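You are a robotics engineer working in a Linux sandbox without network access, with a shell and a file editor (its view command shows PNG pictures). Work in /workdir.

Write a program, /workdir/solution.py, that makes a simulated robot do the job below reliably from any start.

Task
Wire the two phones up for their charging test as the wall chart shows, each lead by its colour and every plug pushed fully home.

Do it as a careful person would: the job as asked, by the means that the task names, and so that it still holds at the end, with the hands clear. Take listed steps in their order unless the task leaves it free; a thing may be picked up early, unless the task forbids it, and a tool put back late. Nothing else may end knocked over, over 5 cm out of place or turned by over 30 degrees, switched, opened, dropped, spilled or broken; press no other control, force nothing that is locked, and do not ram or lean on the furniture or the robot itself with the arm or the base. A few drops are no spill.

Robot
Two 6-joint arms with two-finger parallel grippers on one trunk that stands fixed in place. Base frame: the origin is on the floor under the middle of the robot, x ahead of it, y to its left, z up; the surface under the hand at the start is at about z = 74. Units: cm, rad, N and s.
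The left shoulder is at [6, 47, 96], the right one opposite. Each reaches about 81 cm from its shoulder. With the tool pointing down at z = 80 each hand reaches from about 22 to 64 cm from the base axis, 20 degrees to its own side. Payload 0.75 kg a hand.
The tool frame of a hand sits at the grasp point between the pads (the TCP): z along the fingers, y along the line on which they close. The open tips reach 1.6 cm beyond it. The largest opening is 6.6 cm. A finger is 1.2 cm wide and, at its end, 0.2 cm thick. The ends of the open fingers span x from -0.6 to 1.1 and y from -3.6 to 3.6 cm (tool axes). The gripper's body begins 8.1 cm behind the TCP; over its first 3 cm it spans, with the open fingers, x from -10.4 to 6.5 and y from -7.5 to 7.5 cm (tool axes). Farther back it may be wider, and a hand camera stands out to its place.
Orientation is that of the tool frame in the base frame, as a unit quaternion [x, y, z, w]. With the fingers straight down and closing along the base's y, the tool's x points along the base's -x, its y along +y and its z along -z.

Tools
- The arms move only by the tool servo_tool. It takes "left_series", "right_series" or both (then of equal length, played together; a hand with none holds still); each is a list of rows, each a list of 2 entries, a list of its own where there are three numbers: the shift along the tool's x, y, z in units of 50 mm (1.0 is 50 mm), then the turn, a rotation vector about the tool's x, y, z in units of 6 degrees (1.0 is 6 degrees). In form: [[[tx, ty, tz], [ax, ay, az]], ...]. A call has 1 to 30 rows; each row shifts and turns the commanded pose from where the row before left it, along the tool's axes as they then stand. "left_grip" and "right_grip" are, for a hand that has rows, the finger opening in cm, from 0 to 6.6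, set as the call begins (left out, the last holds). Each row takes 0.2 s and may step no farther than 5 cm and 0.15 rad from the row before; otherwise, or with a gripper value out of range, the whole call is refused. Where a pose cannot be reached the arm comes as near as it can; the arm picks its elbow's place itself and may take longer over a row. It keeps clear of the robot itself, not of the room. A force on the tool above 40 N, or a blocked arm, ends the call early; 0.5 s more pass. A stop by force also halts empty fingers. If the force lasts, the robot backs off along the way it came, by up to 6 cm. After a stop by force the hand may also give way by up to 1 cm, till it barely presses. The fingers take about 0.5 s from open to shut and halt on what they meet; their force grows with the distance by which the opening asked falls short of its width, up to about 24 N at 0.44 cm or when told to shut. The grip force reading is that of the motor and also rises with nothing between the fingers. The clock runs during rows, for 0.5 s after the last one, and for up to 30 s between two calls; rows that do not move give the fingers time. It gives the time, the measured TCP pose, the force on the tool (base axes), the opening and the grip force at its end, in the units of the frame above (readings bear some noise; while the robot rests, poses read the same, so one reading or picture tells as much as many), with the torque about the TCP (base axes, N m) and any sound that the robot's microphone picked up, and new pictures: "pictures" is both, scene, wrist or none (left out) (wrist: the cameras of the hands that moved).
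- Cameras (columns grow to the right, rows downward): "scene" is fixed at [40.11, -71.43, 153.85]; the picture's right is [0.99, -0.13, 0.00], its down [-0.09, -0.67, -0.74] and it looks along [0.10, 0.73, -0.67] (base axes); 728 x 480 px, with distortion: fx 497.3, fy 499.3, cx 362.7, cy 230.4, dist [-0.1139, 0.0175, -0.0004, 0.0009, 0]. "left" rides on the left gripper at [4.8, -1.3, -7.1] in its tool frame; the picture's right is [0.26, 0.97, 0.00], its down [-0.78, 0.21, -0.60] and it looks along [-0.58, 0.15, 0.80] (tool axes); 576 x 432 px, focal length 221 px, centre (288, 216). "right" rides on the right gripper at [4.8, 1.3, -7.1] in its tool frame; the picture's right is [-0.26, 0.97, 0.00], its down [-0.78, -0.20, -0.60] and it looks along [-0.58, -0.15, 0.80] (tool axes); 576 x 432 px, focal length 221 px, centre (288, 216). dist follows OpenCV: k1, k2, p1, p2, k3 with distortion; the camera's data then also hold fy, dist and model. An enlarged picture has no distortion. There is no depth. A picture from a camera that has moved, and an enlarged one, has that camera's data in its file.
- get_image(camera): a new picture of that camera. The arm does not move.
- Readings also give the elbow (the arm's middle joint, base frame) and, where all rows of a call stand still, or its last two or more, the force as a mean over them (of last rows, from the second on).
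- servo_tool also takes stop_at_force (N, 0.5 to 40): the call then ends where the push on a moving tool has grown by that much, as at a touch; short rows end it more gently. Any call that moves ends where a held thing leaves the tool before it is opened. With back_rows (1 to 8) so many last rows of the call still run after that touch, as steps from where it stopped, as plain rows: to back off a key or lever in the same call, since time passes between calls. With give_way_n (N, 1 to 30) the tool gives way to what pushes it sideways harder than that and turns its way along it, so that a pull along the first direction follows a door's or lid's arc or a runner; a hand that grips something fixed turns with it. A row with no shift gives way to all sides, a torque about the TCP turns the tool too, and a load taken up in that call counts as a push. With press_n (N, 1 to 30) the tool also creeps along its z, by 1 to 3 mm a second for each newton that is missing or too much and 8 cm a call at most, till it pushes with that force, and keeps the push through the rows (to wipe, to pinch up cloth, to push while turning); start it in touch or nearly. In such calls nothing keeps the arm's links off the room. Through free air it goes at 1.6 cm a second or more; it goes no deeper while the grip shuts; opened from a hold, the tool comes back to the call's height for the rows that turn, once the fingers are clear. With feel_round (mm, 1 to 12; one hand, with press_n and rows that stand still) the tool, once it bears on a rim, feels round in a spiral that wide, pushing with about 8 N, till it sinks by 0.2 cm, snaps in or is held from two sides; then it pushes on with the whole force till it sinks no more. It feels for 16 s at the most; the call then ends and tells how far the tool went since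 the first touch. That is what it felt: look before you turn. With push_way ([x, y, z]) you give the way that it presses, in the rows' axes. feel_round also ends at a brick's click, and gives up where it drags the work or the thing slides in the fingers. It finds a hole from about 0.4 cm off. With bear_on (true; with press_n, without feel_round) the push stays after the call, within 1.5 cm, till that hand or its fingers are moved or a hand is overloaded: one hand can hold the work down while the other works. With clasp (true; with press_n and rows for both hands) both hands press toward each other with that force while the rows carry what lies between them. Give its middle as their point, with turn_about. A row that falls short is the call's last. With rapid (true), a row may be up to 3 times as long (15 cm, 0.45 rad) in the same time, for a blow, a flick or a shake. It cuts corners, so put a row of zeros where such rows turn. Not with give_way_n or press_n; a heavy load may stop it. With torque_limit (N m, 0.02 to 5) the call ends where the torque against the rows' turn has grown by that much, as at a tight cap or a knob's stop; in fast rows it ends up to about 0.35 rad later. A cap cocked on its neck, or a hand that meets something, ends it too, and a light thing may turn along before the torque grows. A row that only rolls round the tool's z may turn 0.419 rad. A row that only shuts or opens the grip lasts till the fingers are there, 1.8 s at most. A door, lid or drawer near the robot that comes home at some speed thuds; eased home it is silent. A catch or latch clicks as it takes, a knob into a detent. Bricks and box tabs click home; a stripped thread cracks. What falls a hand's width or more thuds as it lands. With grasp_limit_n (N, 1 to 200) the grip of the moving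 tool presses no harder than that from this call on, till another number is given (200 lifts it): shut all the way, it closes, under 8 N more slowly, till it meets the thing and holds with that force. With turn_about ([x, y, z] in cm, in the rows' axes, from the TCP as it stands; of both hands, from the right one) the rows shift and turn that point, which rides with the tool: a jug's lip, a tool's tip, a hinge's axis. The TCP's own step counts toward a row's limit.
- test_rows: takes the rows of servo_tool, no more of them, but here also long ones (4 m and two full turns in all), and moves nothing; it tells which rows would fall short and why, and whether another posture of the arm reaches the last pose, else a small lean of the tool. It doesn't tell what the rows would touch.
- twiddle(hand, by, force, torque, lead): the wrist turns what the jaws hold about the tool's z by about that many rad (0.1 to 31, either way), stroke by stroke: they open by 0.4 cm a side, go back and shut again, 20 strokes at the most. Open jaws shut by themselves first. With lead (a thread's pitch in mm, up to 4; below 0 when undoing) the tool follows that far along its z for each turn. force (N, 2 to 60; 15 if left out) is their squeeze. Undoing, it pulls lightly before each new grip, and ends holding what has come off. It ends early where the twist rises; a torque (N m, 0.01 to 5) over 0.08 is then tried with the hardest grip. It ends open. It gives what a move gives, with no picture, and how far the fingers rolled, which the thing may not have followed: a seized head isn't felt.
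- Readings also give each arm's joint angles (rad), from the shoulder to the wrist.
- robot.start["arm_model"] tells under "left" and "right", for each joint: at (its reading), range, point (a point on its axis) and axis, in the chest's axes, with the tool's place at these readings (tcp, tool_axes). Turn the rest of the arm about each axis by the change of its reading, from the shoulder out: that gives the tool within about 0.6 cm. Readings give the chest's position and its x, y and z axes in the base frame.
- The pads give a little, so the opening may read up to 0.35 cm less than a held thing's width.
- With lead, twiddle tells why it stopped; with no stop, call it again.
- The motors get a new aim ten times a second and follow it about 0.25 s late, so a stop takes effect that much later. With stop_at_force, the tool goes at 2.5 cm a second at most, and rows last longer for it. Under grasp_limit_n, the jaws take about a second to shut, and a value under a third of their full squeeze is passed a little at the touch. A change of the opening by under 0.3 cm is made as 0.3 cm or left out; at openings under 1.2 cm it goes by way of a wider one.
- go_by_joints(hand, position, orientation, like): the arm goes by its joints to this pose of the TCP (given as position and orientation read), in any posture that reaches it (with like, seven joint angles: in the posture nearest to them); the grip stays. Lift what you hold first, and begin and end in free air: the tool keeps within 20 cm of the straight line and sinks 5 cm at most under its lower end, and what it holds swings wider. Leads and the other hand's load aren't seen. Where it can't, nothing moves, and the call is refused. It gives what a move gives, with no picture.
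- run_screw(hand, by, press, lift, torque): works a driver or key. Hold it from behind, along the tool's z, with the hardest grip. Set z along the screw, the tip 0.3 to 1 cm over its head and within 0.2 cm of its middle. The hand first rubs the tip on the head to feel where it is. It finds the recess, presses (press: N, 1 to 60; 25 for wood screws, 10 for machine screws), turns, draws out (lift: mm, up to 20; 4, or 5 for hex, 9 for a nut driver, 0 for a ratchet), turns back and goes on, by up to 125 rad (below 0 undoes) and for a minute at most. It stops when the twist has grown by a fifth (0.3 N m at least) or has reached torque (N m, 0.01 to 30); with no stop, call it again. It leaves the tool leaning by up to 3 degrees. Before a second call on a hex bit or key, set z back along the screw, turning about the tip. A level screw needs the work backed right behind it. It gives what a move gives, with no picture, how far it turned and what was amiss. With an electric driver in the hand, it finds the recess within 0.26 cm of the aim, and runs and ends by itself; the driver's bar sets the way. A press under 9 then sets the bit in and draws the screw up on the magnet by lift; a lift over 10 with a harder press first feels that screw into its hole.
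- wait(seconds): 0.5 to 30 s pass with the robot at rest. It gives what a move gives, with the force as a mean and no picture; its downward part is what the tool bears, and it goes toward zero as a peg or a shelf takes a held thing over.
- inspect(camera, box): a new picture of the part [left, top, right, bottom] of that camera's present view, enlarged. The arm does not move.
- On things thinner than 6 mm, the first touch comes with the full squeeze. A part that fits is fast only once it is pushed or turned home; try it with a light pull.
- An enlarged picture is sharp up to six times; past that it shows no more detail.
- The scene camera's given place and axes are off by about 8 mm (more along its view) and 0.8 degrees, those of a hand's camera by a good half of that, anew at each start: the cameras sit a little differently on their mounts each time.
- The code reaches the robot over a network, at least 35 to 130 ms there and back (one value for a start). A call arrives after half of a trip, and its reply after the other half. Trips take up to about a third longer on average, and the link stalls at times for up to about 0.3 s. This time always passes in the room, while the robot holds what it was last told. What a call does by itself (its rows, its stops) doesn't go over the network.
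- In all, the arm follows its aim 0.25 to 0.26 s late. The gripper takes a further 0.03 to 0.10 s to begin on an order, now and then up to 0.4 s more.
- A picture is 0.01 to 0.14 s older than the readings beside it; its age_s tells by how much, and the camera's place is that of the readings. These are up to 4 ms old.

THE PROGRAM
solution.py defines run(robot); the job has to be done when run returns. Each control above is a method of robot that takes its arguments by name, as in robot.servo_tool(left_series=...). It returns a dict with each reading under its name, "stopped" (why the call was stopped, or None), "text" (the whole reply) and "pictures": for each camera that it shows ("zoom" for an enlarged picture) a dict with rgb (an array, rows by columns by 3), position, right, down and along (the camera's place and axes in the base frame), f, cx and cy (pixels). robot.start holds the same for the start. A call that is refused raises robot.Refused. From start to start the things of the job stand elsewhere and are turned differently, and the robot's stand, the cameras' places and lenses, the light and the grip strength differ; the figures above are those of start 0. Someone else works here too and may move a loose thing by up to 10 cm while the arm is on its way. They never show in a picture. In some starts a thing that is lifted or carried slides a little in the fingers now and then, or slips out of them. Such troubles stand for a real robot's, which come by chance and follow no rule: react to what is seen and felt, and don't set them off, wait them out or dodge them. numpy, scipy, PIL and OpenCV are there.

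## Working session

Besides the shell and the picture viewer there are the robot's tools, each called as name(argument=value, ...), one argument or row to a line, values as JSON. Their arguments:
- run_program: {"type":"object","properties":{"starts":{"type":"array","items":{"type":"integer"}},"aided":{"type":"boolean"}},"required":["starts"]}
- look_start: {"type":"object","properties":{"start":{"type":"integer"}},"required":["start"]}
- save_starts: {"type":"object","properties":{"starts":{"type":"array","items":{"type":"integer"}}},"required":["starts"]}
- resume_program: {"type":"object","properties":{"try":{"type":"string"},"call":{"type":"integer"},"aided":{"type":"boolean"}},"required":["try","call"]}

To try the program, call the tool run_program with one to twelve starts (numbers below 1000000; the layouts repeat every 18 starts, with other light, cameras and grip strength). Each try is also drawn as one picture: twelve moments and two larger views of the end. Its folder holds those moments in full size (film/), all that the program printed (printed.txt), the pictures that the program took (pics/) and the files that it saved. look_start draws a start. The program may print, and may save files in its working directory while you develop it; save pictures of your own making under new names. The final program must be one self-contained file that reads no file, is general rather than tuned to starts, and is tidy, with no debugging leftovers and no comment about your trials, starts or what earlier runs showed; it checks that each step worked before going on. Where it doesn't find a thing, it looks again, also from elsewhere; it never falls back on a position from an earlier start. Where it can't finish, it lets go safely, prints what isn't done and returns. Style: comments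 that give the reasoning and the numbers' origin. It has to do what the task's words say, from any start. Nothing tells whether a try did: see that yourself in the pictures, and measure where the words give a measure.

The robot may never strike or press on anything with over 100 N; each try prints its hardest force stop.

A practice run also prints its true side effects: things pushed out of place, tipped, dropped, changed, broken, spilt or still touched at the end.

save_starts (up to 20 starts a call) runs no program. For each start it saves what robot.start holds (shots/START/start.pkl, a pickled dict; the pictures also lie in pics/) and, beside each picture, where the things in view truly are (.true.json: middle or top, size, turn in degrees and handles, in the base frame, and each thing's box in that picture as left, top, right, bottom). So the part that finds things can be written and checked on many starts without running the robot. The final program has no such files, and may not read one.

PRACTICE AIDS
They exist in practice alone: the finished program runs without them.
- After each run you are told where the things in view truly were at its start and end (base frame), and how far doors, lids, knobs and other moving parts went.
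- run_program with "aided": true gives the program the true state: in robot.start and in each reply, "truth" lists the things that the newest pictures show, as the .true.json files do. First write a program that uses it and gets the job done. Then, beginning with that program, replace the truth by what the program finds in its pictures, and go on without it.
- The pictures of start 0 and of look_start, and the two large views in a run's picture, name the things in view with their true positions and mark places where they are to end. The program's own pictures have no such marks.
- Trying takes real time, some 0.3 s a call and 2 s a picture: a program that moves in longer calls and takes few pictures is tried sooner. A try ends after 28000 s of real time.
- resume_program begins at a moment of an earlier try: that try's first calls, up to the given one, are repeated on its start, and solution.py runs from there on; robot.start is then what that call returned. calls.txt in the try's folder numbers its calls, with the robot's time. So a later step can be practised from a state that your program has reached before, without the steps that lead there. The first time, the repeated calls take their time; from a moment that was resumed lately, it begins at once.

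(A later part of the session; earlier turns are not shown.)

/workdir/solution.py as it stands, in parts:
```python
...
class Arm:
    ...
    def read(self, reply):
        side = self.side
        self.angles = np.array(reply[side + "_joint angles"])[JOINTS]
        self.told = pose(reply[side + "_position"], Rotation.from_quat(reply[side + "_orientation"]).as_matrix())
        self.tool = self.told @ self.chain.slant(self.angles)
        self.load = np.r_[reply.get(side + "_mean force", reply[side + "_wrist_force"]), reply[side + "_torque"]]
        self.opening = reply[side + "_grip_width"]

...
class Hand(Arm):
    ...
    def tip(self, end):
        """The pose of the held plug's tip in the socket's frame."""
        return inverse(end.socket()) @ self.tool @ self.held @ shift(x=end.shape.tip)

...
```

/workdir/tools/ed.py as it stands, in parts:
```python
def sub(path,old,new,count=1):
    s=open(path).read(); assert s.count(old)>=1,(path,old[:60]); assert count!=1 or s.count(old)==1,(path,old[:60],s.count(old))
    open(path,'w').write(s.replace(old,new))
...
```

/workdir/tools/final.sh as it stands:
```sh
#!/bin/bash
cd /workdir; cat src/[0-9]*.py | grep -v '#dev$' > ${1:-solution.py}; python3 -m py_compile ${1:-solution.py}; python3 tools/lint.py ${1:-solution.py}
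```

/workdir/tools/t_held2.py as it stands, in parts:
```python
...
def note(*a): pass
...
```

```bash
cd /workdir && sed -n 1480,1932p solution.py
```

```text
    def draw_back(self, end, plug, grip):
        """With this grip on its cord, draw a plug that the fingers cannot take backward, and off the devices."""
        seen = self.come_over(end, plug, grip)
        plug = plug if seen is None else levelled(seen)
        self.close_on(end, plug, grip, CORD_GAUGE, DOWN, lambda last: last)
        self.relax()
        lifted = shift(z=1.2) @ self.aim
        self.move(lifted, pose(-6 * unit(plug[:3, 0] + (0.4, 0, 0))) @ lifted, step=1.0, rest=2)
        self.let_go(end)

    def grasp_at_socket(self, end, depth):
        """Take hold of a plug whose shoulder is at this depth. Set by the socket, the fingers square the plug."""
        def see(_):
            end.device.renew(self.look_at(end.front()), 1.0)
            return end.socket() @ shift(x=depth)
        grip = end.grip(end.pitch)
        self.play([], grip=end.shape.width + 2.4, rest=2)
        # From behind, which keeps the fingers off the supply's knobs.
        way = (end.socket() @ grip)[:3, 2]
        plug = self.close_on(end, end.socket() @ shift(x=depth), grip, end.shape.gauge, way, see)
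        self.relax()
        # Here it is the hand that gives way as the fingers shut.
        self.held = inverse(self.tool) @ plug

    def check_grip(self, end):
        view = self.find_held(end)
        if overlaid(view, end.shape, view.tool @ self.held):
            raise Setback("another cord lies across the plug")

    def lift(self, back=0.0):
        """Take the gripped plug off the table, first drawing it `back` cm out from under what may lie on it."""
        self.relax()
        out = pose(-back * (self.tool @ self.held)[:3, 0]) @ self.aim
        self.move(shift(z=0.8) @ self.aim, shift(z=1.0) @ out, shift(z=3.2) @ out, step=1.0, rest=2)

    def carry_to(self, goal):
        """Carry the lifted plug to this pose of the tool, far enough back to pass the devices."""
        lift = max(0.0, TABLE + CARRY_HEIGHT - (self.tool @ self.held)[2, 3])
        balls = np.vstack([HAND_BALLS, np.r_[carry(self.held, (1.0, 0, 0)), 1.0]])
        for back in (0, 3, 6, 9):
            lifted = shift(-min(back, 3), 0, lift) @ self.tool
            between = shift(x=-back) @ displaced(lifted, difference(lifted, goal) / 2)
            way = [lifted, between, goal] if back else [lifted, goal]
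            gaps = self.clearance(route(lifted, way, 2.0), balls)
            if gaps.min() > min(3.0, gaps[-1] - 0.3):
                break
        # Tipped down, the wrist stays bent where the arm would otherwise not get through.
        way = [max((tool @ turn("y", degrees) for degrees in (0, 10, 20)),
                   key=lambda tipped: min(0.3, self.ease_of(tipped))) for tool in way[:-1]]
        self.go(*way, goal, step=2.0, rest=2)

    def let_go(self, end):
        """Open the fingers and take them up and back. Going back, the hand drifts sideways by a centimetre."""
        back = -(self.tool @ self.held)[:3, 0]
        self.play([], grip=end.shape.width + 2.4, rest=3)
        self.held = None
        self.move(pose(0.6 * back) @ shift(z=1.8) @ self.aim, pose(3.5 * back) @ shift(z=5) @ self.aim, rest=2)

    def put_down(self, end, plug):
        """Lay the held plug on the table at this pose. The fingers are opened whatever happens."""
        try:
            if self.opening > 0.3:
                lying = plug @ inverse(self.held)
                self.carry_to(shift(z=CARRY_HEIGHT - 1) @ lying)
                self.move(displaced(self.aim, difference(self.tool, shift(z=0.2) @ lying)), step=1.0, rest=2)
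        finally:
            self.let_go(end)

    # -- Putting it in --------------------------------------------------------

    def lookout(self, end, held):
        return end.socket() @ shift(-end.shape.tip - 5.5, 0, LOOKOUT_HEIGHT - end.place[2, 3]) @ inverse(held)

    def tool_at(self, end, depth, offset=(0, 0)):
        """The tool's pose with the plug square to its socket, its tip `depth` cm inside and `offset` (y, z) aside."""
        return end.socket() @ shift(depth - end.shape.tip, *offset) @ inverse(self.held)

    def approach(self, end, depth, offset=(0, 0)):
        if self.clearance(self.tool_at(end, end.shape.tip)) < 0.15:
            raise Setback("the plug has slid too far in the fingers")
        aim = displaced(self.aim, difference(self.tool, self.tool_at(end, depth, offset)))
        if not self.arrive(aim, end.socket()[:3, 0], 2.0):
            raise Setback(f"the move to the socket ended early ({self.stop})")

    def bring(self, end):
        """Carry the plug that was just lifted to 4.5 cm before its socket."""
        self.carry_to(self.lookout(end, self.held))
        self.see_socket(end, 2.0, follow=False)
        self.go(self.tool_at(end, -4.5), step=1.5)

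    def slip(self, end):
        """The way (y, z of the socket) in which the tip slides over the front when it is driven against it.

        The arm is stiff along itself and soft across, so it gives way sideways.
        """
        rates = end.socket()[:3, :3].T @ self.chain.forward(self.angles)[1][:3]
        give = rates @ (rates / STIFFNESS).T
        return unit(-give[1:, 0] / give[0, 0])

    def sweep(self, end, across):
        """Let the tip slide over the hole, `across` cm beside its middle, so that it drops in.

        The hole leaves 0.5 mm all round, less than the arm can be placed to. A
        slide finds it from 1.2 mm beside its line and anywhere along it.
        Gives the tip's pose in the socket's frame.
        """
        along = self.slip(end)
        aside = np.array([-along[1], along[0]])
        offset = across * aside - 0.28 * along
        for _ in range(6):
            # Come in by stages: the depth is the least certain of what is seen.
            first = self.tip(end)[0, 3] < -1.5
            self.approach(end, -0.9 if first else -0.45, offset)
            tip = self.see_socket(end, 0.6 if first else 0.4)
            miss = offset - tip[1:3, 3]
            if (abs(miss @ aside) < 0.1 and abs(miss @ along) < 0.16 and -0.7 < tip[0, 3] < -0.1
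                    and np.abs(twist(tip)[3:]).max() < np.radians(2)):
                break
        self.drag, axes = self.load, end.socket()[:3, :3]
        steps = np.arange(0.13, 0.85 - tip[0, 3], 0.13)
        self.play([pose(axes @ (step, *(miss * min(1.0, step / 0.4)))) @ self.aim for step in steps], rest=3)
        tip = self.see_socket(end, 0.4)
        if np.hypot(*tip[1:3, 3]) > 0.35 or (tip[0, 3] < 0.35 and tip[1:3, 3] @ along > 0.2):
            raise Miss("the tip slid past the hole")
        return tip

    def bear(self, point, force, wiggle=()):
        """Press with `force` (N) at `point`, beyond the joints' drag. `wiggle`: degrees to roll the wrist by, in turn.

        The readings scatter by 1.5 N, so only part of what they show amiss is made good at a time.
        """
        wanted = self.wrench(point, force)
        aim = self.sprung(self.aim, wanted - self.pressing + 0.6 * (self.pressing + self.load - self.drag))
        self.pressing = wanted
        return self.move(*(aim @ turn("z", degrees) for degrees in wiggle), aim, step=1.2, rest=3)

    def push_home(self, end, tip, enough=17):
        """Push straight, harder by steps, till the plug is heard to snap in, or is seen home under `enough` N.

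        A plug snaps at 13 to 16 N, and the supply and the holder slide at about
        17. Leaning down adds to their grip on the mat.
        """
        self.pressing, self.sounds, start = self.drag - self.load, [], end.socket()
        # By 11.5 N a tip that is in the hole has gone on by a quarter of its length; one on the rim has not.
        least = min(tip[0, 3] + 0.14 * end.shape.tip, 0.6 * end.shape.tip)
        for force in (7, 10, 11.5, 13, 14, 15, 16, 17, 18.5, 20, 22):
            # In the hole's mouth the tip is steered to the middle.
            axes = end.socket()[:3, :3]
            sideways = -axes[:, 1:] @ unit(tip[1:3, 3]) if tip[0, 3] < 0.25 else DOWN
            point = carry(end.socket(), tip[:3, 3])
            went = self.bear(point, force * axes[:, 0] + 2.0 * sideways, WIGGLE)
            if any("snap" in sound for sound in self.sounds):
                # The catch takes 0.15 cm before the shoulder meets the front.
                self.bear(point, 13 * axes[:, 0] + 2.0 * DOWN, WIGGLE)
                return
            tip = self.see_socket(end, 0.5)
            slid = (inverse(start) @ end.socket())[0, 3]
            # Short of its catch, a plug stands out by 0.2 cm.
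            if force >= enough and tip[0, 3] > end.shape.tip - 0.07:
                return
            if slid > 1.0:
                raise Setback("the device slides away before the plug is home")
            if not went or (force > 11 and tip[0, 3] < least) or (force > 8 and tip[0, 3] < 0.12):
                break
        raise Miss("the plug does not go in")

    def draw_out(self, end):
        """Back off from the socket, to where the plug hangs free."""
        self.relax()
        out = min(self.tip(end)[0, 3], -3.0)
        self.move(displaced(self.aim, difference(self.tool, self.tool_at(end, out))), step=0.7, rest=2)

    def put_in(self, end):
        for across in (0, 0.1, -0.1, 0.19, -0.19):
            # From here the plug's shoulder shows against the plain front, below the socket.
            self.approach(end, -2.5)
            self.find_held(end)
            self.see_socket(end, 0.6, follow=False)
            try:
                return self.push_home(end, self.sweep(end, across))
            except Miss as miss:
                self.draw_out(end)
        raise Setback("the plug does not go in")

    def put_back_in(self, end):
        """Push a loosened plug home, or else put it in anew. One that was not out past its catch makes no sound."""
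        try:
            self.drag = np.zeros(6)
            self.find_held(end)
            self.push_home(end, self.see_socket(end, 0.6, follow=False), 14)
        except Miss as miss:
            self.draw_out(end)
            self.put_in(end)

    # -- Holding the meter down -----------------------------------------------

    def holds(self, meter):
        """Tool poses within reach that set the fingers' ends on the meter's top, and their y on the meter."""
        depth, half, height = DEVICE_SIZES["meter"]
        places = spots(np.linspace(2.5, depth - 2, 5), np.linspace(2 - half, half - 2, 9), height)
        points, shoulder = carry(meter.pose, places), self.chain.points[1]
        outward = np.degrees(np.arctan2(*(points.mean(0) - shoulder)[1::-1]))
        tools = []
        for inward, pitch, roll in spots((-15, 0, 15, 30, 45, 60), (20, 30, 42, 55), (-60, -30, 0, 30, 60)):
            axes = turn("z", outward - self.sign * inward) @ hand_axes(pitch) @ turn("z", roll)
            tools += [pose(point, axes[:3, :3]) for point in points - carry(axes, FINGER_NEAR)]
        tools, sides = np.array(tools), np.resize(places[:, 1], len(tools))
        # The wrist is 20 cm behind the TCP; at 60.6 cm from the shoulder the elbow is straight.
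        near = np.linalg.norm(tools[:, :3, 3] - 20 * tools[:, :3, 2] - shoulder, axis=1) < 59
        return tools[near], sides[near]

    def best_hold(self, end, other, holds):
        """Where to press on the meter while the other hand is at `other`: (merit up to 1, tool pose or None).

        The nearer to the plug's line, the less the meter can turn about the fingers.
        """
        tools, sides = holds
        if len(tools):
            gaps = np.minimum(hands_apart(tools, other), 1.5 + self.clearance(tools, HAND_BALLS[BULKY]))
            askew = np.abs(tools[:, 2, 1]) + np.abs(tools[:, 2, 2] + 0.67)
            merits = np.minimum(gaps, 5.0) / 5.0 * (1 - np.abs(sides - end.place[1, 3]) / 50 - askew / 5)
            for index in np.argsort(-merits)[:60]:
                if gaps[index] > 2.0 and self.ease_of(*self.hold_way(tools[index])) > 0.15:
                    return merits[index], tools[index]
        return 0.0, None

    def hold_way(self, tool):
        """From its own side and from above, over the supply's top."""
        above = shift(z=4.0) @ tool
        return [shift(-3, 14 * self.sign, 10) @ above, shift(z=5) @ above @ shift(z=-3), above, tool]

    def hold_down(self, tool):
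        """Set the shut fingers on the meter and press down with 20 N, which trebles its grip on the mat."""
        self.parked = False
        self.way_back = self.hold_way(tool)[-2::-1]
        self.go(*self.way_back[::-1], grip=0, rest=2)
        self.move(displaced(self.aim, difference(self.tool, shift(z=-0.4) @ tool)), step=0.7, rest=2)
        self.drag, self.pressing = np.zeros(6), -self.load
        for force in (12, 20, 20):
            self.bear(carry(self.tool, FINGER_NEAR), force * DOWN)
        # Farther off its place than this, it could be in the other hand's way.
        if self.load[2] < 12 or np.linalg.norm(difference(tool, self.tool)[:3]) > 1.8:
            raise Setback("the other hand cannot hold the meter down")

    def release(self):
        self.relax()
        self.move(shift(z=3) @ self.aim)
        self.parked = self.travel(*self.way_back, self.parking)


# ---------------------------------------------------------------------------
# The bench from above: which plug should go in next, and where one can wait.
# ---------------------------------------------------------------------------


def bow(first, second):
    """Points along a lead whose plugs are at these poses. The cord is stiff and takes a smooth bow."""
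    tails = [carry(plug, (-3.5, 0, 0)) for plug in (first, second)]
    out = 0.6 * np.sqrt(max(CORD_LENGTH ** 2 - np.sum((tails[0] - tails[1]) ** 2), 100))
    t = np.linspace(0, 1, 40)[:, None]
    return ((1 - t) ** 3 * tails[0] + 3 * t * (1 - t) ** 2 * (tails[0] - out * first[:3, 0])
            + 3 * t ** 2 * (1 - t) * (tails[1] - out * second[:3, 0]) + t ** 3 * tails[1])


def waist(plug):
    """Where the fingers take a plug."""
    return carry(plug, (-1.6, 0, 0))


class Overview:
    """The loose plugs as a hand sees them from above.

    The cord of a plug that is in hangs over the bench, and a finger that
    presses it down levers that plug loose. So no plug should be left to lie
    where another one's cord will hang. And a lead of the left wing must not
    get linked with one of the right: they are too short for that.
    """

    def __init__(self, hand, ends, y):
        """Look from over y, and from elsewhere while a plug of the hand's own wing is missing."""
        self.hand, self.ends = hand, ends
        loose = sorted((end for end in ends if not end.home), key=lambda end: end.socket()[1, 3])
        leads = {colour: [end for end in loose if end.colour == colour] for colour in {end.colour for end in loose}}
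        found, sought, plans = {colour: [] for colour in leads}, sorted(leads), []
        for x, aside in ((39.5, 0), (46, 0), (32, 0), (42, -14), (42, 14)):
            if sought:
                plans.append(Plan(hand.look_down(x, y + aside * hand.sign)))
                for colour in sought:
                    self.seek(plans[-1], leads[colour], found[colour], y + aside * hand.sign)
                sought = [colour for colour in sought
                          if leads[colour][0].wing == hand.sign and len(found[colour]) < len(leads[colour])]
        self.plan = plans[0]
        self.plugs = {}  # poses by end
        self.crowded = {}  # by end: is another cord in the fingers' way?
        for colour, lead in leads.items():
            for rank, end in enumerate(lead):
                fitting = [plug for plug in found[colour] if plug[0] is end.shape]
                fitting.sort(key=lambda plug: plug[1][1, 3])
                if fitting:
                    # Of two banana plugs the left one goes to the left socket, so the lead isn't twisted.
                    _, self.plugs[end], self.crowded[end] = (
                        fitting[rank] if len(fitting) == len(lead) == 2
                        else min(fitting, key=lambda plug: abs(plug[1][1, 3] - end.socket()[1, 3])))

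    def seek(self, plan, lead, found, y):
        """Add to `found` this lead's loose plugs near y, each checked in a close view: (shape, pose, crowded)."""
        end = lead[0]
        solids = [(box_solid((-4.5, -1.6, -1.5), (0, 1.6, 1.5)), other.socket()) for other in self.ends if other.home]
        solids += [(box_solid((-4.5, -1.0, -1.0), (1.0, 1.0, 1.0)), plug) for _, plug, _ in found]
        for device in self.hand.devices:
            depth, half, height = DEVICE_SIZES[device.name]
            solids.append((box_solid((-0.8, -half - 0.8, 0), (depth + 0.8, half + 0.8, height + 0.5)), device.pose))
        for middle in plan.plugs(end.colour, solids)[:4]:
            if abs(middle[1, 3] - y) < 30 and len(found) < len(lead):
                view = self.hand.look_at(carry(middle, spots((-3, 3), (-3, 3), 0)))
                rival, fit = self.identify(view, end, middle)
                shape = rival.shape
                if fit.share > 0.55 and fit.count > 45 and filled(view, shape, fit.pose):
                    lying = upright(*fit.pose[:2, 3], TABLE + shape.height / 2, heading(fit.pose))
                    found.append((shape, lying @ turn("x", rival.roll_for(fit.pose)), crowded(view, shape, fit.pose)))

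    @staticmethod
    def identify(view, end, middle):
        """Which end of this lead fits the plug in the view best: (end, fit). One that lies flat is the likeliest."""
        best, found = -np.inf, None
        for roll in (0, 30, -30):
            for rival in [end] if end.shape is end.partner.shape else [end, end.partner]:
                fit = rival.fit_lying(view, middle, roll)
                # A wide plug on the table has the outline of a small one that floats 3 cm over it.
                floating = max(0.0, abs(fit.pose[2, 3] - TABLE - rival.shape.height / 2) - 1.0)
                merit = fit.share - 0.1 * floating - 0.1 * bool(roll)
                if merit > best:
                    best, found = merit, (rival, fit)
            if best > 0.88:
                break
        return found

    def course(self, end):
        """Points under this end's cord, once the plug is in."""
        far = self.plugs.get(end.partner, end.partner.socket())
        return np.vstack([carry(end.socket(), spots(-np.arange(13.0), 0, 0)), bow(end.socket(), far)])

    def leeway(self, end):
        """How far this end's plug lies from the cords of other leads that are in. Over 6 cm it is all the same."""
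        return min([6.0] + [nearest(waist(self.plugs[end]), self.course(other))
                            for other in self.ends if other.home and other.colour != end.colour])

    def beyond(self, end, y):
        """The loose plugs of the other wing that this end would be past, or abreast of, at y."""
        return [other for other, plug in self.plugs.items()
                if other.wing != end.wing and end.wing * (y - plug[1, 3]) < 1]

    def tangle(self):
        """Are the two wings' inner leads crossed, or hooked through each other? Gives (end, past), or None.

        That end's lead is on top at the foremost crossing, which is undone by
        lifting it back. Of a hook this leaves one crossing, and the plug then lies `past` the other one.
        """
        ys = {end: plug[1, 3] for end, plug in self.plugs.items()}
        pair = [min((end for end in ys if end.wing == wing), key=lambda end: wing * ys[end], default=None)
                for wing in (1, -1)]
        if None in pair:
            return None
        gap, moves = ys[pair[0]] - ys[pair[1]], pair[0].moves + pair[1].moves
        # Leads whose plugs are 14 cm apart do not meet, as they are laid out.
        if moves > 1 or gap > (1 if moves or any(end.partner.home for end in pair) else 14):
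            return None
        x, y, _ = (self.plugs[pair[0]] + self.plugs[pair[1]])[:3, 3] / 2
        self.hand.look_down(28, y)
        plan = Plan(self.hand.look_at(spots((x - 25, x + 2), (y - 10, y + 10), TABLE)))
        pieces = {end: plan.pieces(end.colour, other.colour, waist(self.plugs[end]))
                  for end, other in (pair, pair[::-1])}
        upper, lower = sorted(pair, key=pieces.get)
        if gap < 1:
            return upper, None
        return (upper, lower) if pieces[upper][0] > 1 else None

    def covered_by(self, end):
        """The plugs that have to make way for this end, unless moved twice already."""
        y = end.socket()[1, 3]

        def in_way(other, plug):
            if other.colour == end.colour:
                return other is not end and self.side(end) * (y - plug[1, 3]) < 2.5
            # The plug that is to go in next has to come over this lead's finished bow from outside.
            enclosed = other.after is end and end.partner.home and end.spans(plug)
            return enclosed or other in self.beyond(end, y) or nearest(waist(plug), self.course(end)) < 3.0
        return [other for other, plug in self.plugs.items() if other.moves < 2 and in_way(other, plug)]

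    def shuts_in(self, end):
        """Would this end close its bow round a loose plug whose socket is outside it, or leave no other choice?

        Carried out of the bow, that plug would drag it along and pull one of its ends out.
        """
        return any(end.spans(plug) and not end.spans(other.socket())
                   and (end.partner.home or other.partner.home and other.spans(end.socket()))
                   for other, plug in self.plugs.items() if other.colour != end.colour)

    def side(self, end):
        """1 if this end goes to the left of its partner, else -1."""
        return 1 if end.socket()[1, 3] > end.partner.socket()[1, 3] else -1

    def hemmed_in(self, end):
        """Should this plug first be moved from where it lies? After two moves only failed grips count."""
        return end.snagged or end.fumbles > 1 or self.crowded[end] and end.moves < 2

    def hindrance(self, end):
        """0 if this end can go in now. Worst of all is to carry it across its own lead."""
        crossing = (end.partner in self.plugs
                    and self.side(end) * (end.socket()[1, 3] - self.plugs[end.partner][1, 3]) < 5)
        return 6 * crossing + 3.5 * self.shuts_in(end) + 2 * self.hemmed_in(end) + len(self.covered_by(end))

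    def spots_for(self, end, pull, shunned=(), past=None):
        """Poses at which this end's plug can wait, the best first.

        They are bare all round, off the cords of the `shunned` ends, on its own wing (but beyond the end `past`)
        and near to where it lies; `pull` (0 to 1) says how far nearness to its socket counts instead.
        """
        plug, socket = self.plugs[end], end.socket()
        places = spots(np.arange(34, 50.0), np.arange(-42, 43.0), plug[2, 3])
        waists = places - (1.6, 0, 0)
        worth = np.min([self.plan.room(waists) - 1.2] + [self.plan.room(waists + (x, 0, 0)) for x in (-2.5, 3)], axis=0)
        worth = 2 * np.minimum(worth, 1.8)
        for device in self.hand.devices:
            # Close to a front the cords hang high, and a plug that is let go may creep forward by 3 cm.
            half = DEVICE_SIZES[device.name][1]
            worth += 0.6 * np.minimum(nearest(places, carry(device.pose, spots(0, np.arange(-half, half), 0))), 9)
        for other in self.ends:
            limits = [self.plugs[other][1, 3]] if other in self.plugs else []
            if other.colour != end.colour and (other.home or other in (end.after, *shunned)):
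                worth += np.minimum(nearest(waists, self.course(other)), 4.5)
                limits.append(other.socket()[1, 3])
            for y in limits if other.wing != end.wing else ():
                worth += (-4 if other is past else 2) * np.clip(end.wing * (places[:, 1] - y), -3, 3)
        # It keeps to its own side of its partner, and of the plug that goes in before it and that one's bow.
        worth += np.clip(self.side(end) * (places[:, 1] - end.partner.socket()[1, 3]), -6, 6)
        if end.partner in self.plugs:
            worth += np.clip(self.side(end) * (places[:, 1] - self.plugs[end.partner][1, 3]), -4, 4)
        if end.after in self.plugs:
            y = self.plugs[end.after][1, 3]
            worth += 2 * np.clip(np.sign(plug[1, 3] - y) * (places[:, 1] - y), -3, 3)
            if end.after.partner.home:
                worth += 2 * np.clip(self.side(end.after) * (places[:, 1] - end.after.socket()[1, 3]), -3, 3)
        worth -= (1 - 0.7 * pull) * np.linalg.norm(places - plug[:3, 3], axis=1) / 6
        worth -= pull * np.abs(places[:, 1] - socket[1, 3]) / 12
        return [upright(*places[index], heading(socket)) for index in np.argsort(-worth)[:300:3]]


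# ---------------------------------------------------------------------------
# The job.
# ---------------------------------------------------------------------------
```

```bash
cd /workdir && head -20 src/10_geom.py; grep -n "as miss" -A3 src/50_hand.py; grep -n "tip = self.tip(end)" -A4 src/50_hand.py; grep -n "def attempt" -A18 src/60_job.py; cat tools/ed.py tools/build.sh; ls src
```

```text
import copy
import itertools

import cv2
import numpy as np
from scipy.ndimage import gaussian_filter1d
from scipy.optimize import least_squares
from scipy.spatial import ConvexHull
from scipy.spatial.transform import Rotation

# ---------------------------------------------------------------------------
# Poses: 4 x 4 matrices, lengths in cm.
# ---------------------------------------------------------------------------


def pose(position=(0, 0, 0), axes=None):
    matrix = np.eye(4)
    matrix[:3, 3] = position
    if axes is not None:
        matrix[:3, :3] = axes
500:            except Miss as miss:
501-                note(self, "MISS", miss)  #dev
502-                self.draw_out(end)
503-        raise Setback("the plug does not go in")
--
511:        except Miss as miss:
512-            note(self, "MISS", miss)  #dev
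513-            self.draw_out(end)
514-            self.put_in(end)
209:        tip = self.tip(end)
210-        note(self, "tip", six(tip), end.device.fit)  #dev
211-        return tip
212-
213-    def see_seated(self, end, nearer):
298:    def attempt(self, action, *arguments):
299-        """Run one step. After a setback the devices are sought anew, as one of them may have been moved."""
300-        self.end = None
301-        try:
302-            return action(*arguments)
303-        except Setback as setback:
304-            note(self.hands[0], "SETBACK", self.end, setback)  #dev
305-            for end in [self.end] if self.end else self.waiting():
306-                end.setbacks += 1
307-                end.trouble = str(setback)
308-            for device in self.devices:
309-                device.sure = False
310-            return False
311-
312-    def do(self):
313-        for _ in range(4):
314-            while self.waiting():
315-                self.attempt(self.step)
316-            seated = sorted((end for end in self.ends if end.home),
def sub(path,old,new,count=1):
    s=open(path).read(); assert s.count(old)>=1,(path,old[:60]); assert count!=1 or s.count(old)==1,(path,old[:60],s.count(old))
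    open(path,'w').write(s.replace(old,new))
def between(path,a,b,new):
    s=open(path).read(); i=s.index(a); j=s.index(b,i); open(path,'w').write(s[:i]+new+s[j:])
B,G,V,S,F,A,H,O,J=['/workdir/src/'+n for n in('38_bench.py','10_geom.py','20_view.py','30_shapes.py','35_finding.py','40_arm.py','50_hand.py','55_overview.py','60_job.py')]
#!/bin/bash
cd /workdir; cat src/[0-9]*.py tools/dev.py "$@" > solution.py
python3 -m py_compile solution.py
10_geom.py
20_view.py
30_shapes.py
35_finding.py
38_bench.py
40_arm.py
50_hand.py
55_overview.py
60_job.py
```

```bash
cd /workdir && python3 - <<'EOF'
exec(open('tools/ed.py').read())
sub(G,'import copy\nimport itertools\n','''"""Wire two phones up for their charging test.

The wall chart asks for four leads: black from the supply's MINUS to the
meter's, red from PLUS to PLUS, white from OUT A to the white phone and blue
from OUT B to the blue phone. The supply stays switched off.

1. The hand cameras find the supply, the meter and the phones' holder. Seeing
   them from several sides also tells by how much the arms' joints read wrong.
2. A view from above finds the loose plugs and picks the one to go in next,
   so that no cord gets linked with another or hung over a loose plug.
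3. A hand takes that plug, measures how it sits in the fingers, slides its tip
   into the socket and pushes till it snaps. The meter is light, so the other
   hand holds it down.
4. At the end each plug is looked at closely, and pushed home again if need be.

A step that does not work puts its plug down; then all is looked at anew.
"""

import copy
import itertools
''')
sub(H,'''            except Miss as miss:
                note(self, "MISS", miss)  #dev
''','''            except Miss:
                note(self, "MISS", "")  #dev
''')
sub(H,'''        except Miss as miss:
            note(self, "MISS", miss)  #dev
''','''        except Miss:
            note(self, "MISS", "")  #dev
''')
sub(H,'''        tip = self.tip(end)
        note(self, "tip", six(tip), end.device.fit)  #dev
        return tip
''','''        note(self, "tip", six(self.tip(end)), end.device.fit)  #dev
        return self.tip(end)
''')
sub(J,'''        except Setback as setback:
            note(self.hands[0], "SETBACK"''','''        except (Setback, ValueError, cv2.error) as setback:
            # A picture that shows too little can leave a fit with nothing to solve, which counts the same.
            note(self.hands[0], "SETBACK"''')
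open('tools/final.sh','w').write('''#!/bin/bash
cd /workdir; python3 - ${1:-solution.py} <<'PY'
import glob, re, sys
parts = ["".join(l for l in open(p) if not l.rstrip().endswith("#dev")).strip("\\n") for p in sorted(glob.glob("src/[0-9]*.py"))]
open(sys.argv[1], "w").write(re.sub(r"\\n{4,}", "\\n\\n\\n", "\\n\\n\\n".join(parts)) + "\\n")
PY
python3 -m py_compile ${1:-solution.py}; python3 tools/lint.py ${1:-solution.py}
''')
EOF
cp solution.py /tmp/prev_final.py; bash tools/final.sh; diff /tmp/prev_final.py solution.py; python3 -c "import solution; print(solution.run)"; md5sum solution.py
```

```text
undefined set()
unused [] []
attrs never read set()
self-attrs undefined set()
long []
0a1,18
> """Wire two phones up for their charging test.
> 
> The wall chart asks for four leads: black from the supply's MINUS to the
> meter's, red from PLUS to PLUS, white from OUT A to the white phone and blue
> from OUT B to the blue phone. The supply stays switched off.
> 
> 1. The hand cameras find the supply, the meter and the phones' holder. Seeing
>    them from several sides also tells by how much the arms' joints read wrong.
> 2. A view from above finds the loose plugs and picks the one to go in next,
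>    so that no cord gets linked with another or hung over a loose plug.
> 3. A hand takes that plug, measures how it sits in the fingers, slides its tip
>    into the socket and pushes till it snaps. The meter is light, so the other
>    hand holds it down.
> 4. At the end each plug is looked at closely, and pushed home again if need be.
> 
> A step that does not work puts its plug down; then all is looked at anew.
> """
> 
541d558
< 
888a906,907
> 
> 
1175,1176d1193
< 
< 
1377,1378c1394
<         tip = self.tip(end)
<         return tip
---
>         return self.tip(end)
1661c1677
<             except Miss as miss:
---
>             except Miss:
1671c1687
<         except Miss as miss:
---
>         except Miss:
2222c2238,2239
<         except Setback as setback:
---
>         except (Setback, ValueError, cv2.error) as setback:
>             # A picture that shows too little can leave a fit with nothing to solve, which counts the same.
<function run at 0x7fb7f2c742c0>
1410024063e31e34b280fbf621562817  solution.py
```

run_program(
  starts=[5400,5401,5402,5403,5404,5405,5406,5407,5408,5409,5410,5411],
  aided=false,
)

```text
start 5400: the program ran to its end; ended at 805 s after 527 calls; force stops 0; side effects: none; picture: runs/046_start5400/film.png
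truly, at the start (base frame, cm): red lead middle [30.4, 6.1, 74.3]; red banana plug middle [41.2, 12.4, 74.5], turned -79.0 degrees; red banana plug middle [42.8, 4.6, 74.5], turned -79.0 degrees; black lead middle [30.4, 30.5, 74.3]; black banana plug middle [42.8, 31.3, 74.5], turned -105.0 degrees; black banana plug middle [40.7, 23.6, 74.5], turned -105.0 degrees; blue lead middle [27.3, -7.2, 74.2]; blue wide usb plug middle [38.7, -3.1, 74.5], turned -90.0 degrees; blue small usb plug middle [38.8, -11.1, 74.4], turned -90.0 degrees; white lead middle [34.9, -19.7, 74.2]; white wide usb plug middle [46.7, -22.2, 74.5], turned -121.0 degrees; white small usb plug middle [42.6, -29.1, 74.4], turned -121.0 degrees; charge meter middle [58.0, 5.5, 78.8], turned -90.0 degrees
truly, at the end (base frame, cm): red lead middle [38.4, 15.6, 76.1]; red banana plug middle [49.7, 22.7, 78.0], turned -92.0 degrees; red banana plug middle [50.0, 8.5, 78.0], turned -90.0 degrees; black lead middle [38.7, 21.2, 76.0]; black banana plug middle [49.9, 28.7, 78.0], turned -92.0 degrees; black banana plug middle [50.0, 13.0, 78.0], turned -90.0 degrees; blue lead middle [40.9, -13.2, 76.0]; blue wide usb plug middle [49.7, -2.0, 78.0], turned -90.0 degrees; blue small usb plug middle [52.4, -23.3, 78.0], turned -90.0 degrees; white lead middle [40.1, -5.3, 76.1]; white wide usb plug middle [49.6, 2.6, 78.0], turned -88.0 degrees; white small usb plug middle [52.3, -12.3, 78.0], turned -89.0 degrees; bench supply middle [60.4, 25.3, 81.5], turned -92.0 degrees

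start 5401: the program ran to its end; ended at 867 s after 555 calls; force stops 0; side effects: none; picture: runs/046_start5401/film.png
truly, at the start (base frame, cm): red lead middle [31.0, 0.8, 74.3]; red banana plug middle [41.2, 8.0, 74.5], turned -73.0 degrees; red banana plug middle [43.5, 0.4, 74.5], turned -73.0 degrees; black lead middle [25.8, 20.2, 74.3]; black banana plug middle [35.0, 28.6, 74.5], turned -66.0 degrees; black banana plug middle [38.2, 21.2, 74.5], turned -66.0 degrees; blue lead middle [25.7, -2.7, 74.3]; blue wide usb plug middle [37.0, 1.7, 74.5], turned -88.0 degrees; blue small usb plug middle [37.2, -6.3, 74.4], turned -88.0 degrees; white lead middle [32.2, -18.4, 74.2]; white wide usb plug middle [42.9, -12.8, 74.5], turned -82.0 degrees; white small usb plug middle [44.1, -20.7, 74.4], turned -82.0 degrees; phone holder middle [62.2, -19.0, 76.3], turned -85.0 degrees; charge meter middle [59.7, 4.8, 78.8], turned -94.0 degrees; bench supply middle [62.1, 24.9, 81.5], turned -83.0 degrees
truly, at the end (base frame, cm): red lead middle [40.3, 14.3, 76.1]; red banana plug middle [51.9, 20.7, 78.0], turned -83.0 degrees; red banana plug middle [51.8, 8.3, 78.0], turned -94.0 degrees; black lead middle [40.2, 19.1, 76.2]; black banana plug middle [51.2, 26.6, 78.0], turned -83.0 degrees; black banana plug middle [52.1, 12.8, 78.0], turned -94.0 degrees; blue lead middle [42.6, -14.4, 76.0]; blue wide usb plug middle [50.9, -2.2, 78.0], turned -92.0 degrees; blue small usb plug middle [53.9, -25.3, 78.0], turned -86.0 degrees; white lead middle [41.4, -5.8, 76.0]; white wide usb plug middle [51.2, 2.5, 78.0], turned -93.0 degrees; white small usb plug middle [52.9, -14.4, 78.0], turned -85.0 degrees; bench supply middle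 [62.1, 24.9, 81.5], turned -83.0 degrees

start 5402: the program ran to its end; ended at 1040 s after 646 calls; force stops 0; side effects: none; picture: runs/046_start5402/film.png
truly, at the start (base frame, cm): red lead middle [29.6, 0.0, 74.3]; red banana plug middle [41.8, -2.6, 74.5], turned -121.0 degrees; red banana plug middle [37.7, -9.5, 74.5], turned -121.0 degrees; black lead middle [34.0, 10.6, 74.3]; black banana plug middle [46.4, 11.9, 74.5], turned -103.0 degrees; black banana plug middle [44.7, 4.1, 74.5], turned -103.0 degrees; blue lead middle [27.1, -17.4, 74.2]; blue wide usb plug middle [39.0, -15.1, 74.5], turned -99.0 degrees; blue small usb plug middle [37.8, -23.0, 74.4], turned -99.0 degrees; white lead middle [30.0, -33.2, 74.2]; white wide usb plug middle [41.6, -29.6, 74.5], turned -92.0 degrees; white small usb plug middle [41.3, -37.6, 74.4], turned -92.0 degrees; charge meter middle [58.0, -9.5, 78.8], turned -90.0 degrees; phone holder middle [61.3, -33.0, 76.3], turned -98.0 degrees; bench supply middle [63.8, 11.0, 81.5], turned -77.0 degrees
truly, at the end (base frame, cm): red lead middle [40.7, 0.5, 76.3]; red banana plug middle [54.1, 5.7, 78.0], turned -77.0 degrees; red banana plug middle [50.0, -6.5, 78.0], turned -91.0 degrees; black lead middle [40.0, 4.9, 76.0]; black banana plug middle [52.8, 11.5, 78.0], turned -77.0 degrees; black banana plug middle [50.0, -2.0, 78.0], turned -91.0 degrees; blue lead middle [40.2, -27.0, 76.0]; blue wide usb plug middle [49.7, -17.0, 78.0], turned -90.0 degrees; blue small usb plug middle [51.7, -37.1, 78.0], turned -100.0 degrees; white lead middle [40.6, -19.7, 76.2]; white wide usb plug middle [49.7, -12.3, 78.0], turned -90.0 degrees; white small usb plug middle [53.2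, -26.3, 78.1], turned -98.0 degrees; phone holder middle [61.3, -33.0, 76.3], turned -98.0 degrees

start 5403: the program ran to its end; ended at 801 s after 512 calls; force stops 0; side effects: none; picture: runs/046_start5403/film.png
truly, at the start (base frame, cm): red lead middle [32.9, 20.5, 74.3]; red banana plug middle [45.3, 21.3, 74.5], turned -105.0 degrees; red banana plug middle [43.2, 13.6, 74.5], turned -105.0 degrees; black lead middle [26.1, 30.7, 74.3]; black banana plug middle [38.0, 34.4, 74.5], turned -91.0 degrees; black banana plug middle [37.8, 26.4, 74.5], turned -91.0 degrees; blue lead middle [31.0, -5.9, 74.2]; blue wide usb plug middle [42.4, -1.9, 74.5], turned -90.0 degrees; blue small usb plug middle [42.4, -9.9, 74.4], turned -90.0 degrees; white lead middle [28.3, -17.2, 74.2]; white wide usb plug middle [40.0, -14.4, 74.5], turned -96.0 degrees; white small usb plug middle [39.2, -22.4, 74.4], turned -96.0 degrees; phone holder middle [58.5, -14.9, 76.3], turned -86.0 degrees; charge meter middle [60.5, 9.2, 78.8], turned -88.0 degrees; bench supply middle [61.8, 30.6, 81.5], turned -83.0 degrees
truly, at the end (base frame, cm): red lead middle [40.6, 18.3, 76.0]; red banana plug middle [51.6, 26.3, 78.0], turned -83.0 degrees; red banana plug middle [52.4, 11.9, 78.0], turned -88.0 degrees; black lead middle [40.3, 23.2, 76.1]; black banana plug middle [50.9, 32.2, 78.0], turned -83.0 degrees; black banana plug middle [52.2, 16.4, 78.0], turned -88.0 degrees; blue lead middle [41.2, -9.5, 76.0]; blue wide usb plug middle [52.4, 1.4, 78.0], turned -87.0 degrees; blue small usb plug middle [50.0, -21.0, 78.0], turned -87.0 degrees; white lead middle [40.3, -0.4, 76.0]; white wide usb plug middle [52.3, 6.1, 78.0], turned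 -88.0 degrees; white small usb plug middle [49.3, -10.0, 78.0], turned -86.0 degrees; bench supply middle [61.8, 30.6, 81.5], turned -83.0 degrees

start 5404: the program ran to its end; ended at 906 s after 570 calls; force stops 0; side effects: none; picture: runs/046_start5404/film.png
truly, at the start (base frame, cm): red lead middle [32.7, 2.5, 74.3]; red banana plug middle [44.2, 7.4, 74.5], turned -86.0 degrees; red banana plug middle [44.8, -0.6, 74.5], turned -86.0 degrees; black lead middle [27.1, 24.6, 74.3]; black banana plug middle [39.6, 24.0, 74.5], turned -112.0 degrees; black banana plug middle [36.6, 16.6, 74.5], turned -112.0 degrees; blue lead middle [30.3, -2.7, 74.3]; blue wide usb plug middle [40.9, 3.3, 74.5], turned -80.0 degrees; blue small usb plug middle [42.3, -4.6, 74.4], turned -80.0 degrees; white lead middle [28.9, -18.2, 74.2]; white wide usb plug middle [40.3, -14.3, 74.5], turned -91.0 degrees; white small usb plug middle [40.3, -22.3, 74.4], turned -90.0 degrees; bench supply middle [60.8, 31.3, 81.5], turned -83.0 degrees; phone holder middle [64.6, -13.2, 76.3], turned -85.0 degrees; charge meter middle [59.8, 11.3, 78.8], turned -86.0 degrees
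truly, at the end (base frame, cm): red lead middle [39.7, 19.6, 76.0]; red banana plug middle [50.6, 27.1, 78.0], turned -83.0 degrees; red banana plug middle [51.6, 13.8, 78.0], turned -86.0 degrees; black lead middle [39.3, 24.9, 76.1]; black banana plug middle [49.9, 33.1, 78.0], turned -83.0 degrees; black banana plug middle [51.3, 18.3, 78.0], turned -86.0 degrees; blue lead middle [44.2, -9.2, 76.0]; blue wide usb plug middle [52.0, 3.3, 78.0], turned -86.0 degrees; blue small usb plug middle [56.2, -19.4, 78.0], turned -86.0 degrees; white lead middle [42.8, -1.6, 76.1]; white wide usb plug middle [51.6, 8.0, 78.0], turned -86.0 degrees; bench supply middle [60.8, 31.3, 81.5], turned -83.0 degrees

start 5405: the program ran to its end; ended at 762 s after 496 calls; force stops 0; side effects: none; picture: runs/046_start5405/film.png
truly, at the start (base frame, cm): red lead middle [28.8, 14.0, 74.3]; red banana plug middle [39.1, 21.0, 74.5], turned -75.0 degrees; red banana plug middle [41.2, 13.3, 74.5], turned -75.0 degrees; black lead middle [33.6, 30.5, 74.3]; black banana plug middle [44.6, 36.4, 74.5], turned -80.0 degrees; black banana plug middle [46.0, 28.6, 74.5], turned -80.0 degrees; blue lead middle [32.0, -8.5, 74.2]; blue wide usb plug middle [41.5, -1.0, 74.5], turned -71.0 degrees; blue small usb plug middle [44.1, -8.4, 74.4], turned -73.0 degrees; white lead middle [30.0, -14.2, 74.4]; white wide usb plug middle [41.9, -13.3, 74.5], turned -102.0 degrees; white small usb plug middle [40.4, -20.3, 74.4], turned -102.0 degrees; phone holder middle [58.1, -13.3, 76.3], turned -91.0 degrees; charge meter middle [58.0, 10.5, 78.8], turned -90.0 degrees
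truly, at the end (base frame, cm): red lead middle [42.4, 20.6, 76.0]; red banana plug middle [56.9, 25.7, 78.0], turned -72.0 degrees; red banana plug middle [50.0, 13.5, 78.0], turned -90.0 degrees; black lead middle [41.3, 25.0, 76.0]; black banana plug middle [55.0, 31.4, 78.0], turned -72.0 degrees; black banana plug middle [50.0, 18.0, 78.0], turned -90.0 degrees; blue lead middle [39.3, -7.7, 76.0]; blue wide usb plug middle [49.7, 3.0, 78.0], turned -90.0 degrees; blue small usb plug middle [49.2, -18.7, 78.0], turned -91.0 degrees; white lead middle [38.7, 0.8, 76.0]; white wide usb plug middle [49.7, 7.7, 78.0], turned -89.0 degrees; white small usb plug middle [49.3, -7.7, 78.0], turned -90.0 degrees; bench supply middle [66.0, 31.8, 81.5], turned -72.0 degrees

start 5406: the program ran to its end; ended at 862 s after 531 calls; force stops 0; side effects: none; picture: runs/046_start5406/film.png
truly, at the start (base frame, cm): red lead middle [31.5, -3.6, 74.3]; red banana plug middle [41.5, 5.6, 74.5], turned -62.0 degrees; red banana plug middle [42.5, -2.0, 74.6], turned -56.0 degrees; black lead middle [36.0, 22.8, 74.3]; black banana plug middle [46.5, 29.5, 74.5], turned -76.0 degrees; black banana plug middle [48.4, 21.7, 74.5], turned -76.0 degrees; blue lead middle [31.6, -8.0, 74.3]; blue wide usb plug middle [44.6, -8.5, 74.5], turned -105.0 degrees; blue small usb plug middle [40.2, -14.7, 74.4], turned -105.0 degrees; white lead middle [28.6, -32.8, 74.2]; white wide usb plug middle [37.7, -24.8, 74.5], turned -68.0 degrees; white small usb plug middle [40.7, -32.3, 74.4], turned -68.0 degrees; charge meter middle [58.0, 0.5, 78.8], turned -90.0 degrees; bench supply middle [67.1, 19.1, 81.5], turned -93.0 degrees; phone holder middle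 [57.7, -25.0, 76.3], turned -90.0 degrees
truly, at the end (base frame, cm): red lead middle [42.2, 12.3, 76.0]; red banana plug middle [56.4, 16.7, 78.0], turned -93.0 degrees; red banana plug middle [50.0, 3.5, 78.0], turned -90.0 degrees; black lead middle [42.5, 17.4, 76.0]; black banana plug middle [56.7, 22.8, 78.0], turned -94.0 degrees; black banana plug middle [50.0, 8.0, 78.0], turned -90.0 degrees; blue lead middle [39.3, -18.5, 76.0]; blue wide usb plug middle [49.7, -7.0, 78.0], turned -89.0 degrees; blue small usb plug middle [48.7, -30.5, 78.0], turned -91.0 degrees; white lead middle [38.6, -10.1, 76.0]; white wide usb plug middle [49.7, -2.3, 78.0], turned -90.0 degrees; white small usb plug middle [48.8, -19.5, 78.0], turned -90.0 degrees; phone holder middle [57.7, -25.0, 76.3], turned -90.0 degrees

start 5407: the program ran to its end; ended at 824 s after 534 calls; force stops 0; side effects: none; picture: runs/046_start5407/film.png
truly, at the start (base frame, cm): red lead middle [32.0, -6.8, 74.3]; red banana plug middle [43.3, -1.9, 74.5], turned -90.0 degrees; red banana plug middle [44.3, -9.8, 74.5], turned -85.0 degrees; black lead middle [30.2, 11.9, 74.3]; black banana plug middle [42.4, 14.3, 74.5], turned -98.0 degrees; black banana plug middle [41.4, 6.4, 74.5], turned -98.0 degrees; blue lead middle [25.8, -8.0, 74.3]; blue wide usb plug middle [38.1, -7.2, 74.5], turned -106.0 degrees; blue small usb plug middle [35.6, -14.7, 74.4], turned -102.0 degrees; white lead middle [30.9, -25.2, 74.2]; white wide usb plug middle [42.9, -23.6, 74.5], turned -102.0 degrees; white small usb plug middle [41.2, -31.5, 74.4], turned -102.0 degrees; bench supply middle [60.5, 14.4, 81.5], turned -92.0 degrees; charge meter middle [58.1, -4.5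, 78.8], turned -87.0 degrees; phone holder middle [57.5, -29.4, 76.3], turned -92.0 degrees
truly, at the end (base frame, cm): red lead middle [38.4, 4.7, 76.2]; red banana plug middle [49.8, 11.9, 78.0], turned -92.0 degrees; red banana plug middle [49.9, -1.9, 78.0], turned -87.0 degrees; black lead middle [38.6, 10.5, 76.0]; black banana plug middle [50.0, 17.9, 78.0], turned -92.0 degrees; black banana plug middle [49.6, 2.6, 78.0], turned -87.0 degrees; blue lead middle [39.2, -23.1, 76.0]; blue wide usb plug middle [50.2, -12.5, 78.0], turned -86.0 degrees; blue small usb plug middle [48.4, -34.6, 78.0], turned -94.0 degrees; white lead middle [38.6, -14.9, 76.1]; white wide usb plug middle [49.9, -7.8, 78.0], turned -86.0 degrees; white small usb plug middle [48.8, -23.7, 78.0], turned -92.0 degrees; phone holder middle [57.5, -29.4, 76.3], turned -92.0 degrees

start 5408: the program ran to its end; ended at 783 s after 488 calls; force stops 0; side effects: none; picture: runs/046_start5408/film.png
truly, at the start (base frame, cm): red lead middle [36.1, 14.1, 74.3]; red banana plug middle [48.4, 16.0, 74.5], turned -100.0 degrees; red banana plug middle [47.0, 8.1, 74.5], turned -100.0 degrees; black lead middle [34.7, 27.6, 74.3]; black banana plug middle [45.8, 33.4, 74.5], turned -81.0 degrees; black banana plug middle [47.0, 25.5, 74.5], turned -81.0 degrees; blue lead middle [33.9, -2.7, 74.2]; blue wide usb plug middle [46.0, -3.7, 74.5], turned -114.0 degrees; blue small usb plug middle [42.8, -11.0, 74.4], turned -114.0 degrees; white lead middle [34.5, -16.9, 74.2]; white wide usb plug middle [46.3, -19.3, 74.5], turned -121.0 degrees; white small usb plug middle [42.2, -26.2, 74.4], turned -121.0 degrees; charge meter middle [62.0, 5.1, 78.8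], turned -85.0 degrees; phone holder middle [61.8, -19.2, 76.3], turned -95.0 degrees; bench supply middle [66.7, 25.0, 81.5], turned -82.0 degrees
truly, at the end (base frame, cm): red lead middle [43.8, 13.9, 76.0]; red banana plug middle [56.7, 20.5, 78.0], turned -82.0 degrees; red banana plug middle [53.7, 7.3, 78.0], turned -85.0 degrees; black lead middle [43.3, 18.9, 76.1]; black banana plug middle [55.8, 26.5, 78.0], turned -81.0 degrees; black banana plug middle [53.3, 11.8, 78.0], turned -85.0 degrees; blue lead middle [43.1, -13.1, 76.0]; blue wide usb plug middle [54.4, -3.2, 78.0], turned -84.0 degrees; blue small usb plug middle [52.5, -24.0, 78.0], turned -95.0 degrees; white lead middle [42.8, -5.0, 76.0]; white wide usb plug middle [54.0, 1.5, 78.0], turned -84.0 degrees; white small usb plug middle [53.3, -13.1, 78.0], turned -94.0 degrees

start 5409: the program ran to its end; ended at 801 s after 513 calls; force stops 0; side effects: none; picture: runs/046_start5409/film.png
truly, at the start (base frame, cm): red lead middle [34.3, 10.0, 74.3]; red banana plug middle [46.5, 12.7, 74.5], turned -96.0 degrees; red banana plug middle [45.6, 4.8, 74.5], turned -96.0 degrees; black lead middle [25.3, 27.8, 74.3]; black banana plug middle [36.1, 34.2, 74.5], turned -78.0 degrees; black banana plug middle [37.7, 26.3, 74.5], turned -78.0 degrees; blue lead middle [27.2, -0.2, 74.2]; blue wide usb plug middle [39.1, 2.3, 74.5], turned -98.0 degrees; blue small usb plug middle [38.0, -5.6, 74.4], turned -98.0 degrees; white lead middle [28.0, -18.9, 74.2]; white wide usb plug middle [38.8, -13.4, 74.5], turned -82.0 degrees; white small usb plug middle [39.9, -21.3, 74.4], turned -82.0 degrees; charge meter middle [59.2, 11.1, 78.8], turned -89.0 degrees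; phone holder middle [65.4, -14.3, 76.3], turned -94.0 degrees; bench supply middle [66.7, 31.6, 81.5], turned -79.0 degrees
truly, at the end (base frame, cm): red lead middle [44.6, 19.7, 79.7]; red banana plug middle [56.9, 26.6, 78.0], turned -79.0 degrees; red banana plug middle [51.2, 13.9, 78.0], turned -89.0 degrees; black lead middle [42.2, 26.3, 76.1]; black banana plug middle [55.7, 32.5, 78.0], turned -79.0 degrees; black banana plug middle [51.1, 18.4, 78.0], turned -89.0 degrees; blue lead middle [43.7, -8.7, 76.0]; blue wide usb plug middle [51.0, 3.4, 78.0], turned -87.0 degrees; blue small usb plug middle [56.1, -19.1, 78.0], turned -96.0 degrees; white lead middle [43.4, -1.5, 76.2]; white wide usb plug middle [51.0, 8.1, 78.0], turned -88.0 degrees; white small usb plug middle [56.9, -8.2, 78.0], turned -94.0 degrees

start 5410: the program ran to its end; ended at 921 s after 603 calls; force stops 0; side effects: none; picture: runs/046_start5410/film.png
truly, at the start (base frame, cm): red lead middle [33.1, -4.9, 74.4]; red banana plug middle [45.0, -1.0, 74.5], turned -88.0 degrees; red banana plug middle [44.9, -9.0, 74.5], turned -91.0 degrees; black lead middle [31.9, 3.2, 74.4]; black banana plug middle [39.6, 13.0, 74.5], turned -55.0 degrees; black banana plug middle [43.9, 6.2, 74.5], turned -59.0 degrees; blue lead middle [39.6, -24.8, 74.2]; blue wide usb plug middle [49.6, -18.1, 74.5], turned -76.0 degrees; blue small usb plug middle [51.6, -25.8, 74.4], turned -76.0 degrees; white lead middle [37.1, -40.4, 74.2]; white wide usb plug middle [46.1, -32.3, 74.5], turned -67.0 degrees; white small usb plug middle [49.2, -39.6, 74.4], turned -67.0 degrees; bench supply middle [65.6, 9.9, 81.5], turned -81.0 degrees; charge meter middle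 [60.6, -10.0, 78.8], turned -90.0 degrees; phone holder middle [65.0, -34.0, 76.3], turned -99.0 degrees
truly, at the end (base frame, cm): red lead middle [42.7, -0.1, 76.2]; red banana plug middle [55.6, 5.4, 78.0], turned -82.0 degrees; red banana plug middle [52.6, -7.0, 78.0], turned -90.0 degrees; black lead middle [42.4, 3.4, 76.0]; black banana plug middle [54.7, 11.3, 78.0], turned -81.0 degrees; black banana plug middle [52.6, -2.5, 78.0], turned -90.0 degrees; blue lead middle [43.5, -28.0, 76.0]; blue wide usb plug middle [52.3, -17.5, 78.0], turned -90.0 degrees; blue small usb plug middle [55.3, -38.1, 78.0], turned -100.0 degrees; white lead middle [43.9, -21.0, 76.1]; white wide usb plug middle [52.3, -12.9, 78.0], turned -89.0 degrees; white small usb plug middle [57.0, -27.3, 78.0], turned -99.0 degrees

start 5411: the program ran to its end; ended at 719 s after 473 calls; force stops 0; side effects: none; picture: runs/046_start5411/film.png
truly, at the start (base frame, cm): red lead middle [32.4, 0.4, 74.3]; red banana plug middle [43.8, 5.5, 74.5], turned -85.0 degrees; red banana plug middle [44.5, -2.5, 74.5], turned -85.0 degrees; black lead middle [31.1, 18.5, 74.3]; black banana plug middle [42.4, 23.7, 74.5], turned -84.0 degrees; black banana plug middle [43.2, 15.7, 74.5], turned -84.0 degrees; blue lead middle [30.5, -18.1, 74.2]; blue wide usb plug middle [37.2, -8.1, 74.5], turned -53.0 degrees; blue small usb plug middle [42.0, -14.5, 74.4], turned -53.0 degrees; white lead middle [31.0, -29.6, 74.2]; white wide usb plug middle [42.4, -25.6, 74.5], turned -90.0 degrees; white small usb plug middle [42.4, -33.6, 74.4], turned -90.0 degrees; charge meter middle [57.5, -0.8, 78.8], turned -87.0 degrees; bench supply middle [60.6, 22.0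, 81.5], turned -70.0 degrees; phone holder middle [61.4, -24.5, 76.3], turned -89.0 degrees
truly, at the end (base frame, cm): red lead middle [39.2, 7.8, 76.1]; red banana plug middle [51.7, 15.5, 78.0], turned -70.0 degrees; red banana plug middle [49.3, 1.7, 78.0], turned -87.0 degrees; black lead middle [38.1, 12.3, 76.1]; black banana plug middle [49.6, 21.1, 78.0], turned -69.0 degrees; black banana plug middle [49.1, 6.2, 78.0], turned -87.0 degrees; blue lead middle [40.9, -20.3, 76.0]; blue wide usb plug middle [49.7, -8.8, 78.0], turned -86.0 degrees; blue small usb plug middle [52.5, -30.0, 78.0], turned -90.0 degrees; white lead middle [40.1, -12.2, 76.1]; white wide usb plug middle [49.4, -4.1, 78.0], turned -86.0 degrees; white small usb plug middle [52.4, -19.1, 78.1], turned -88.0 degrees; bench supply middle [60.6, 22.0, 81.5], turned -70.0 degrees
```

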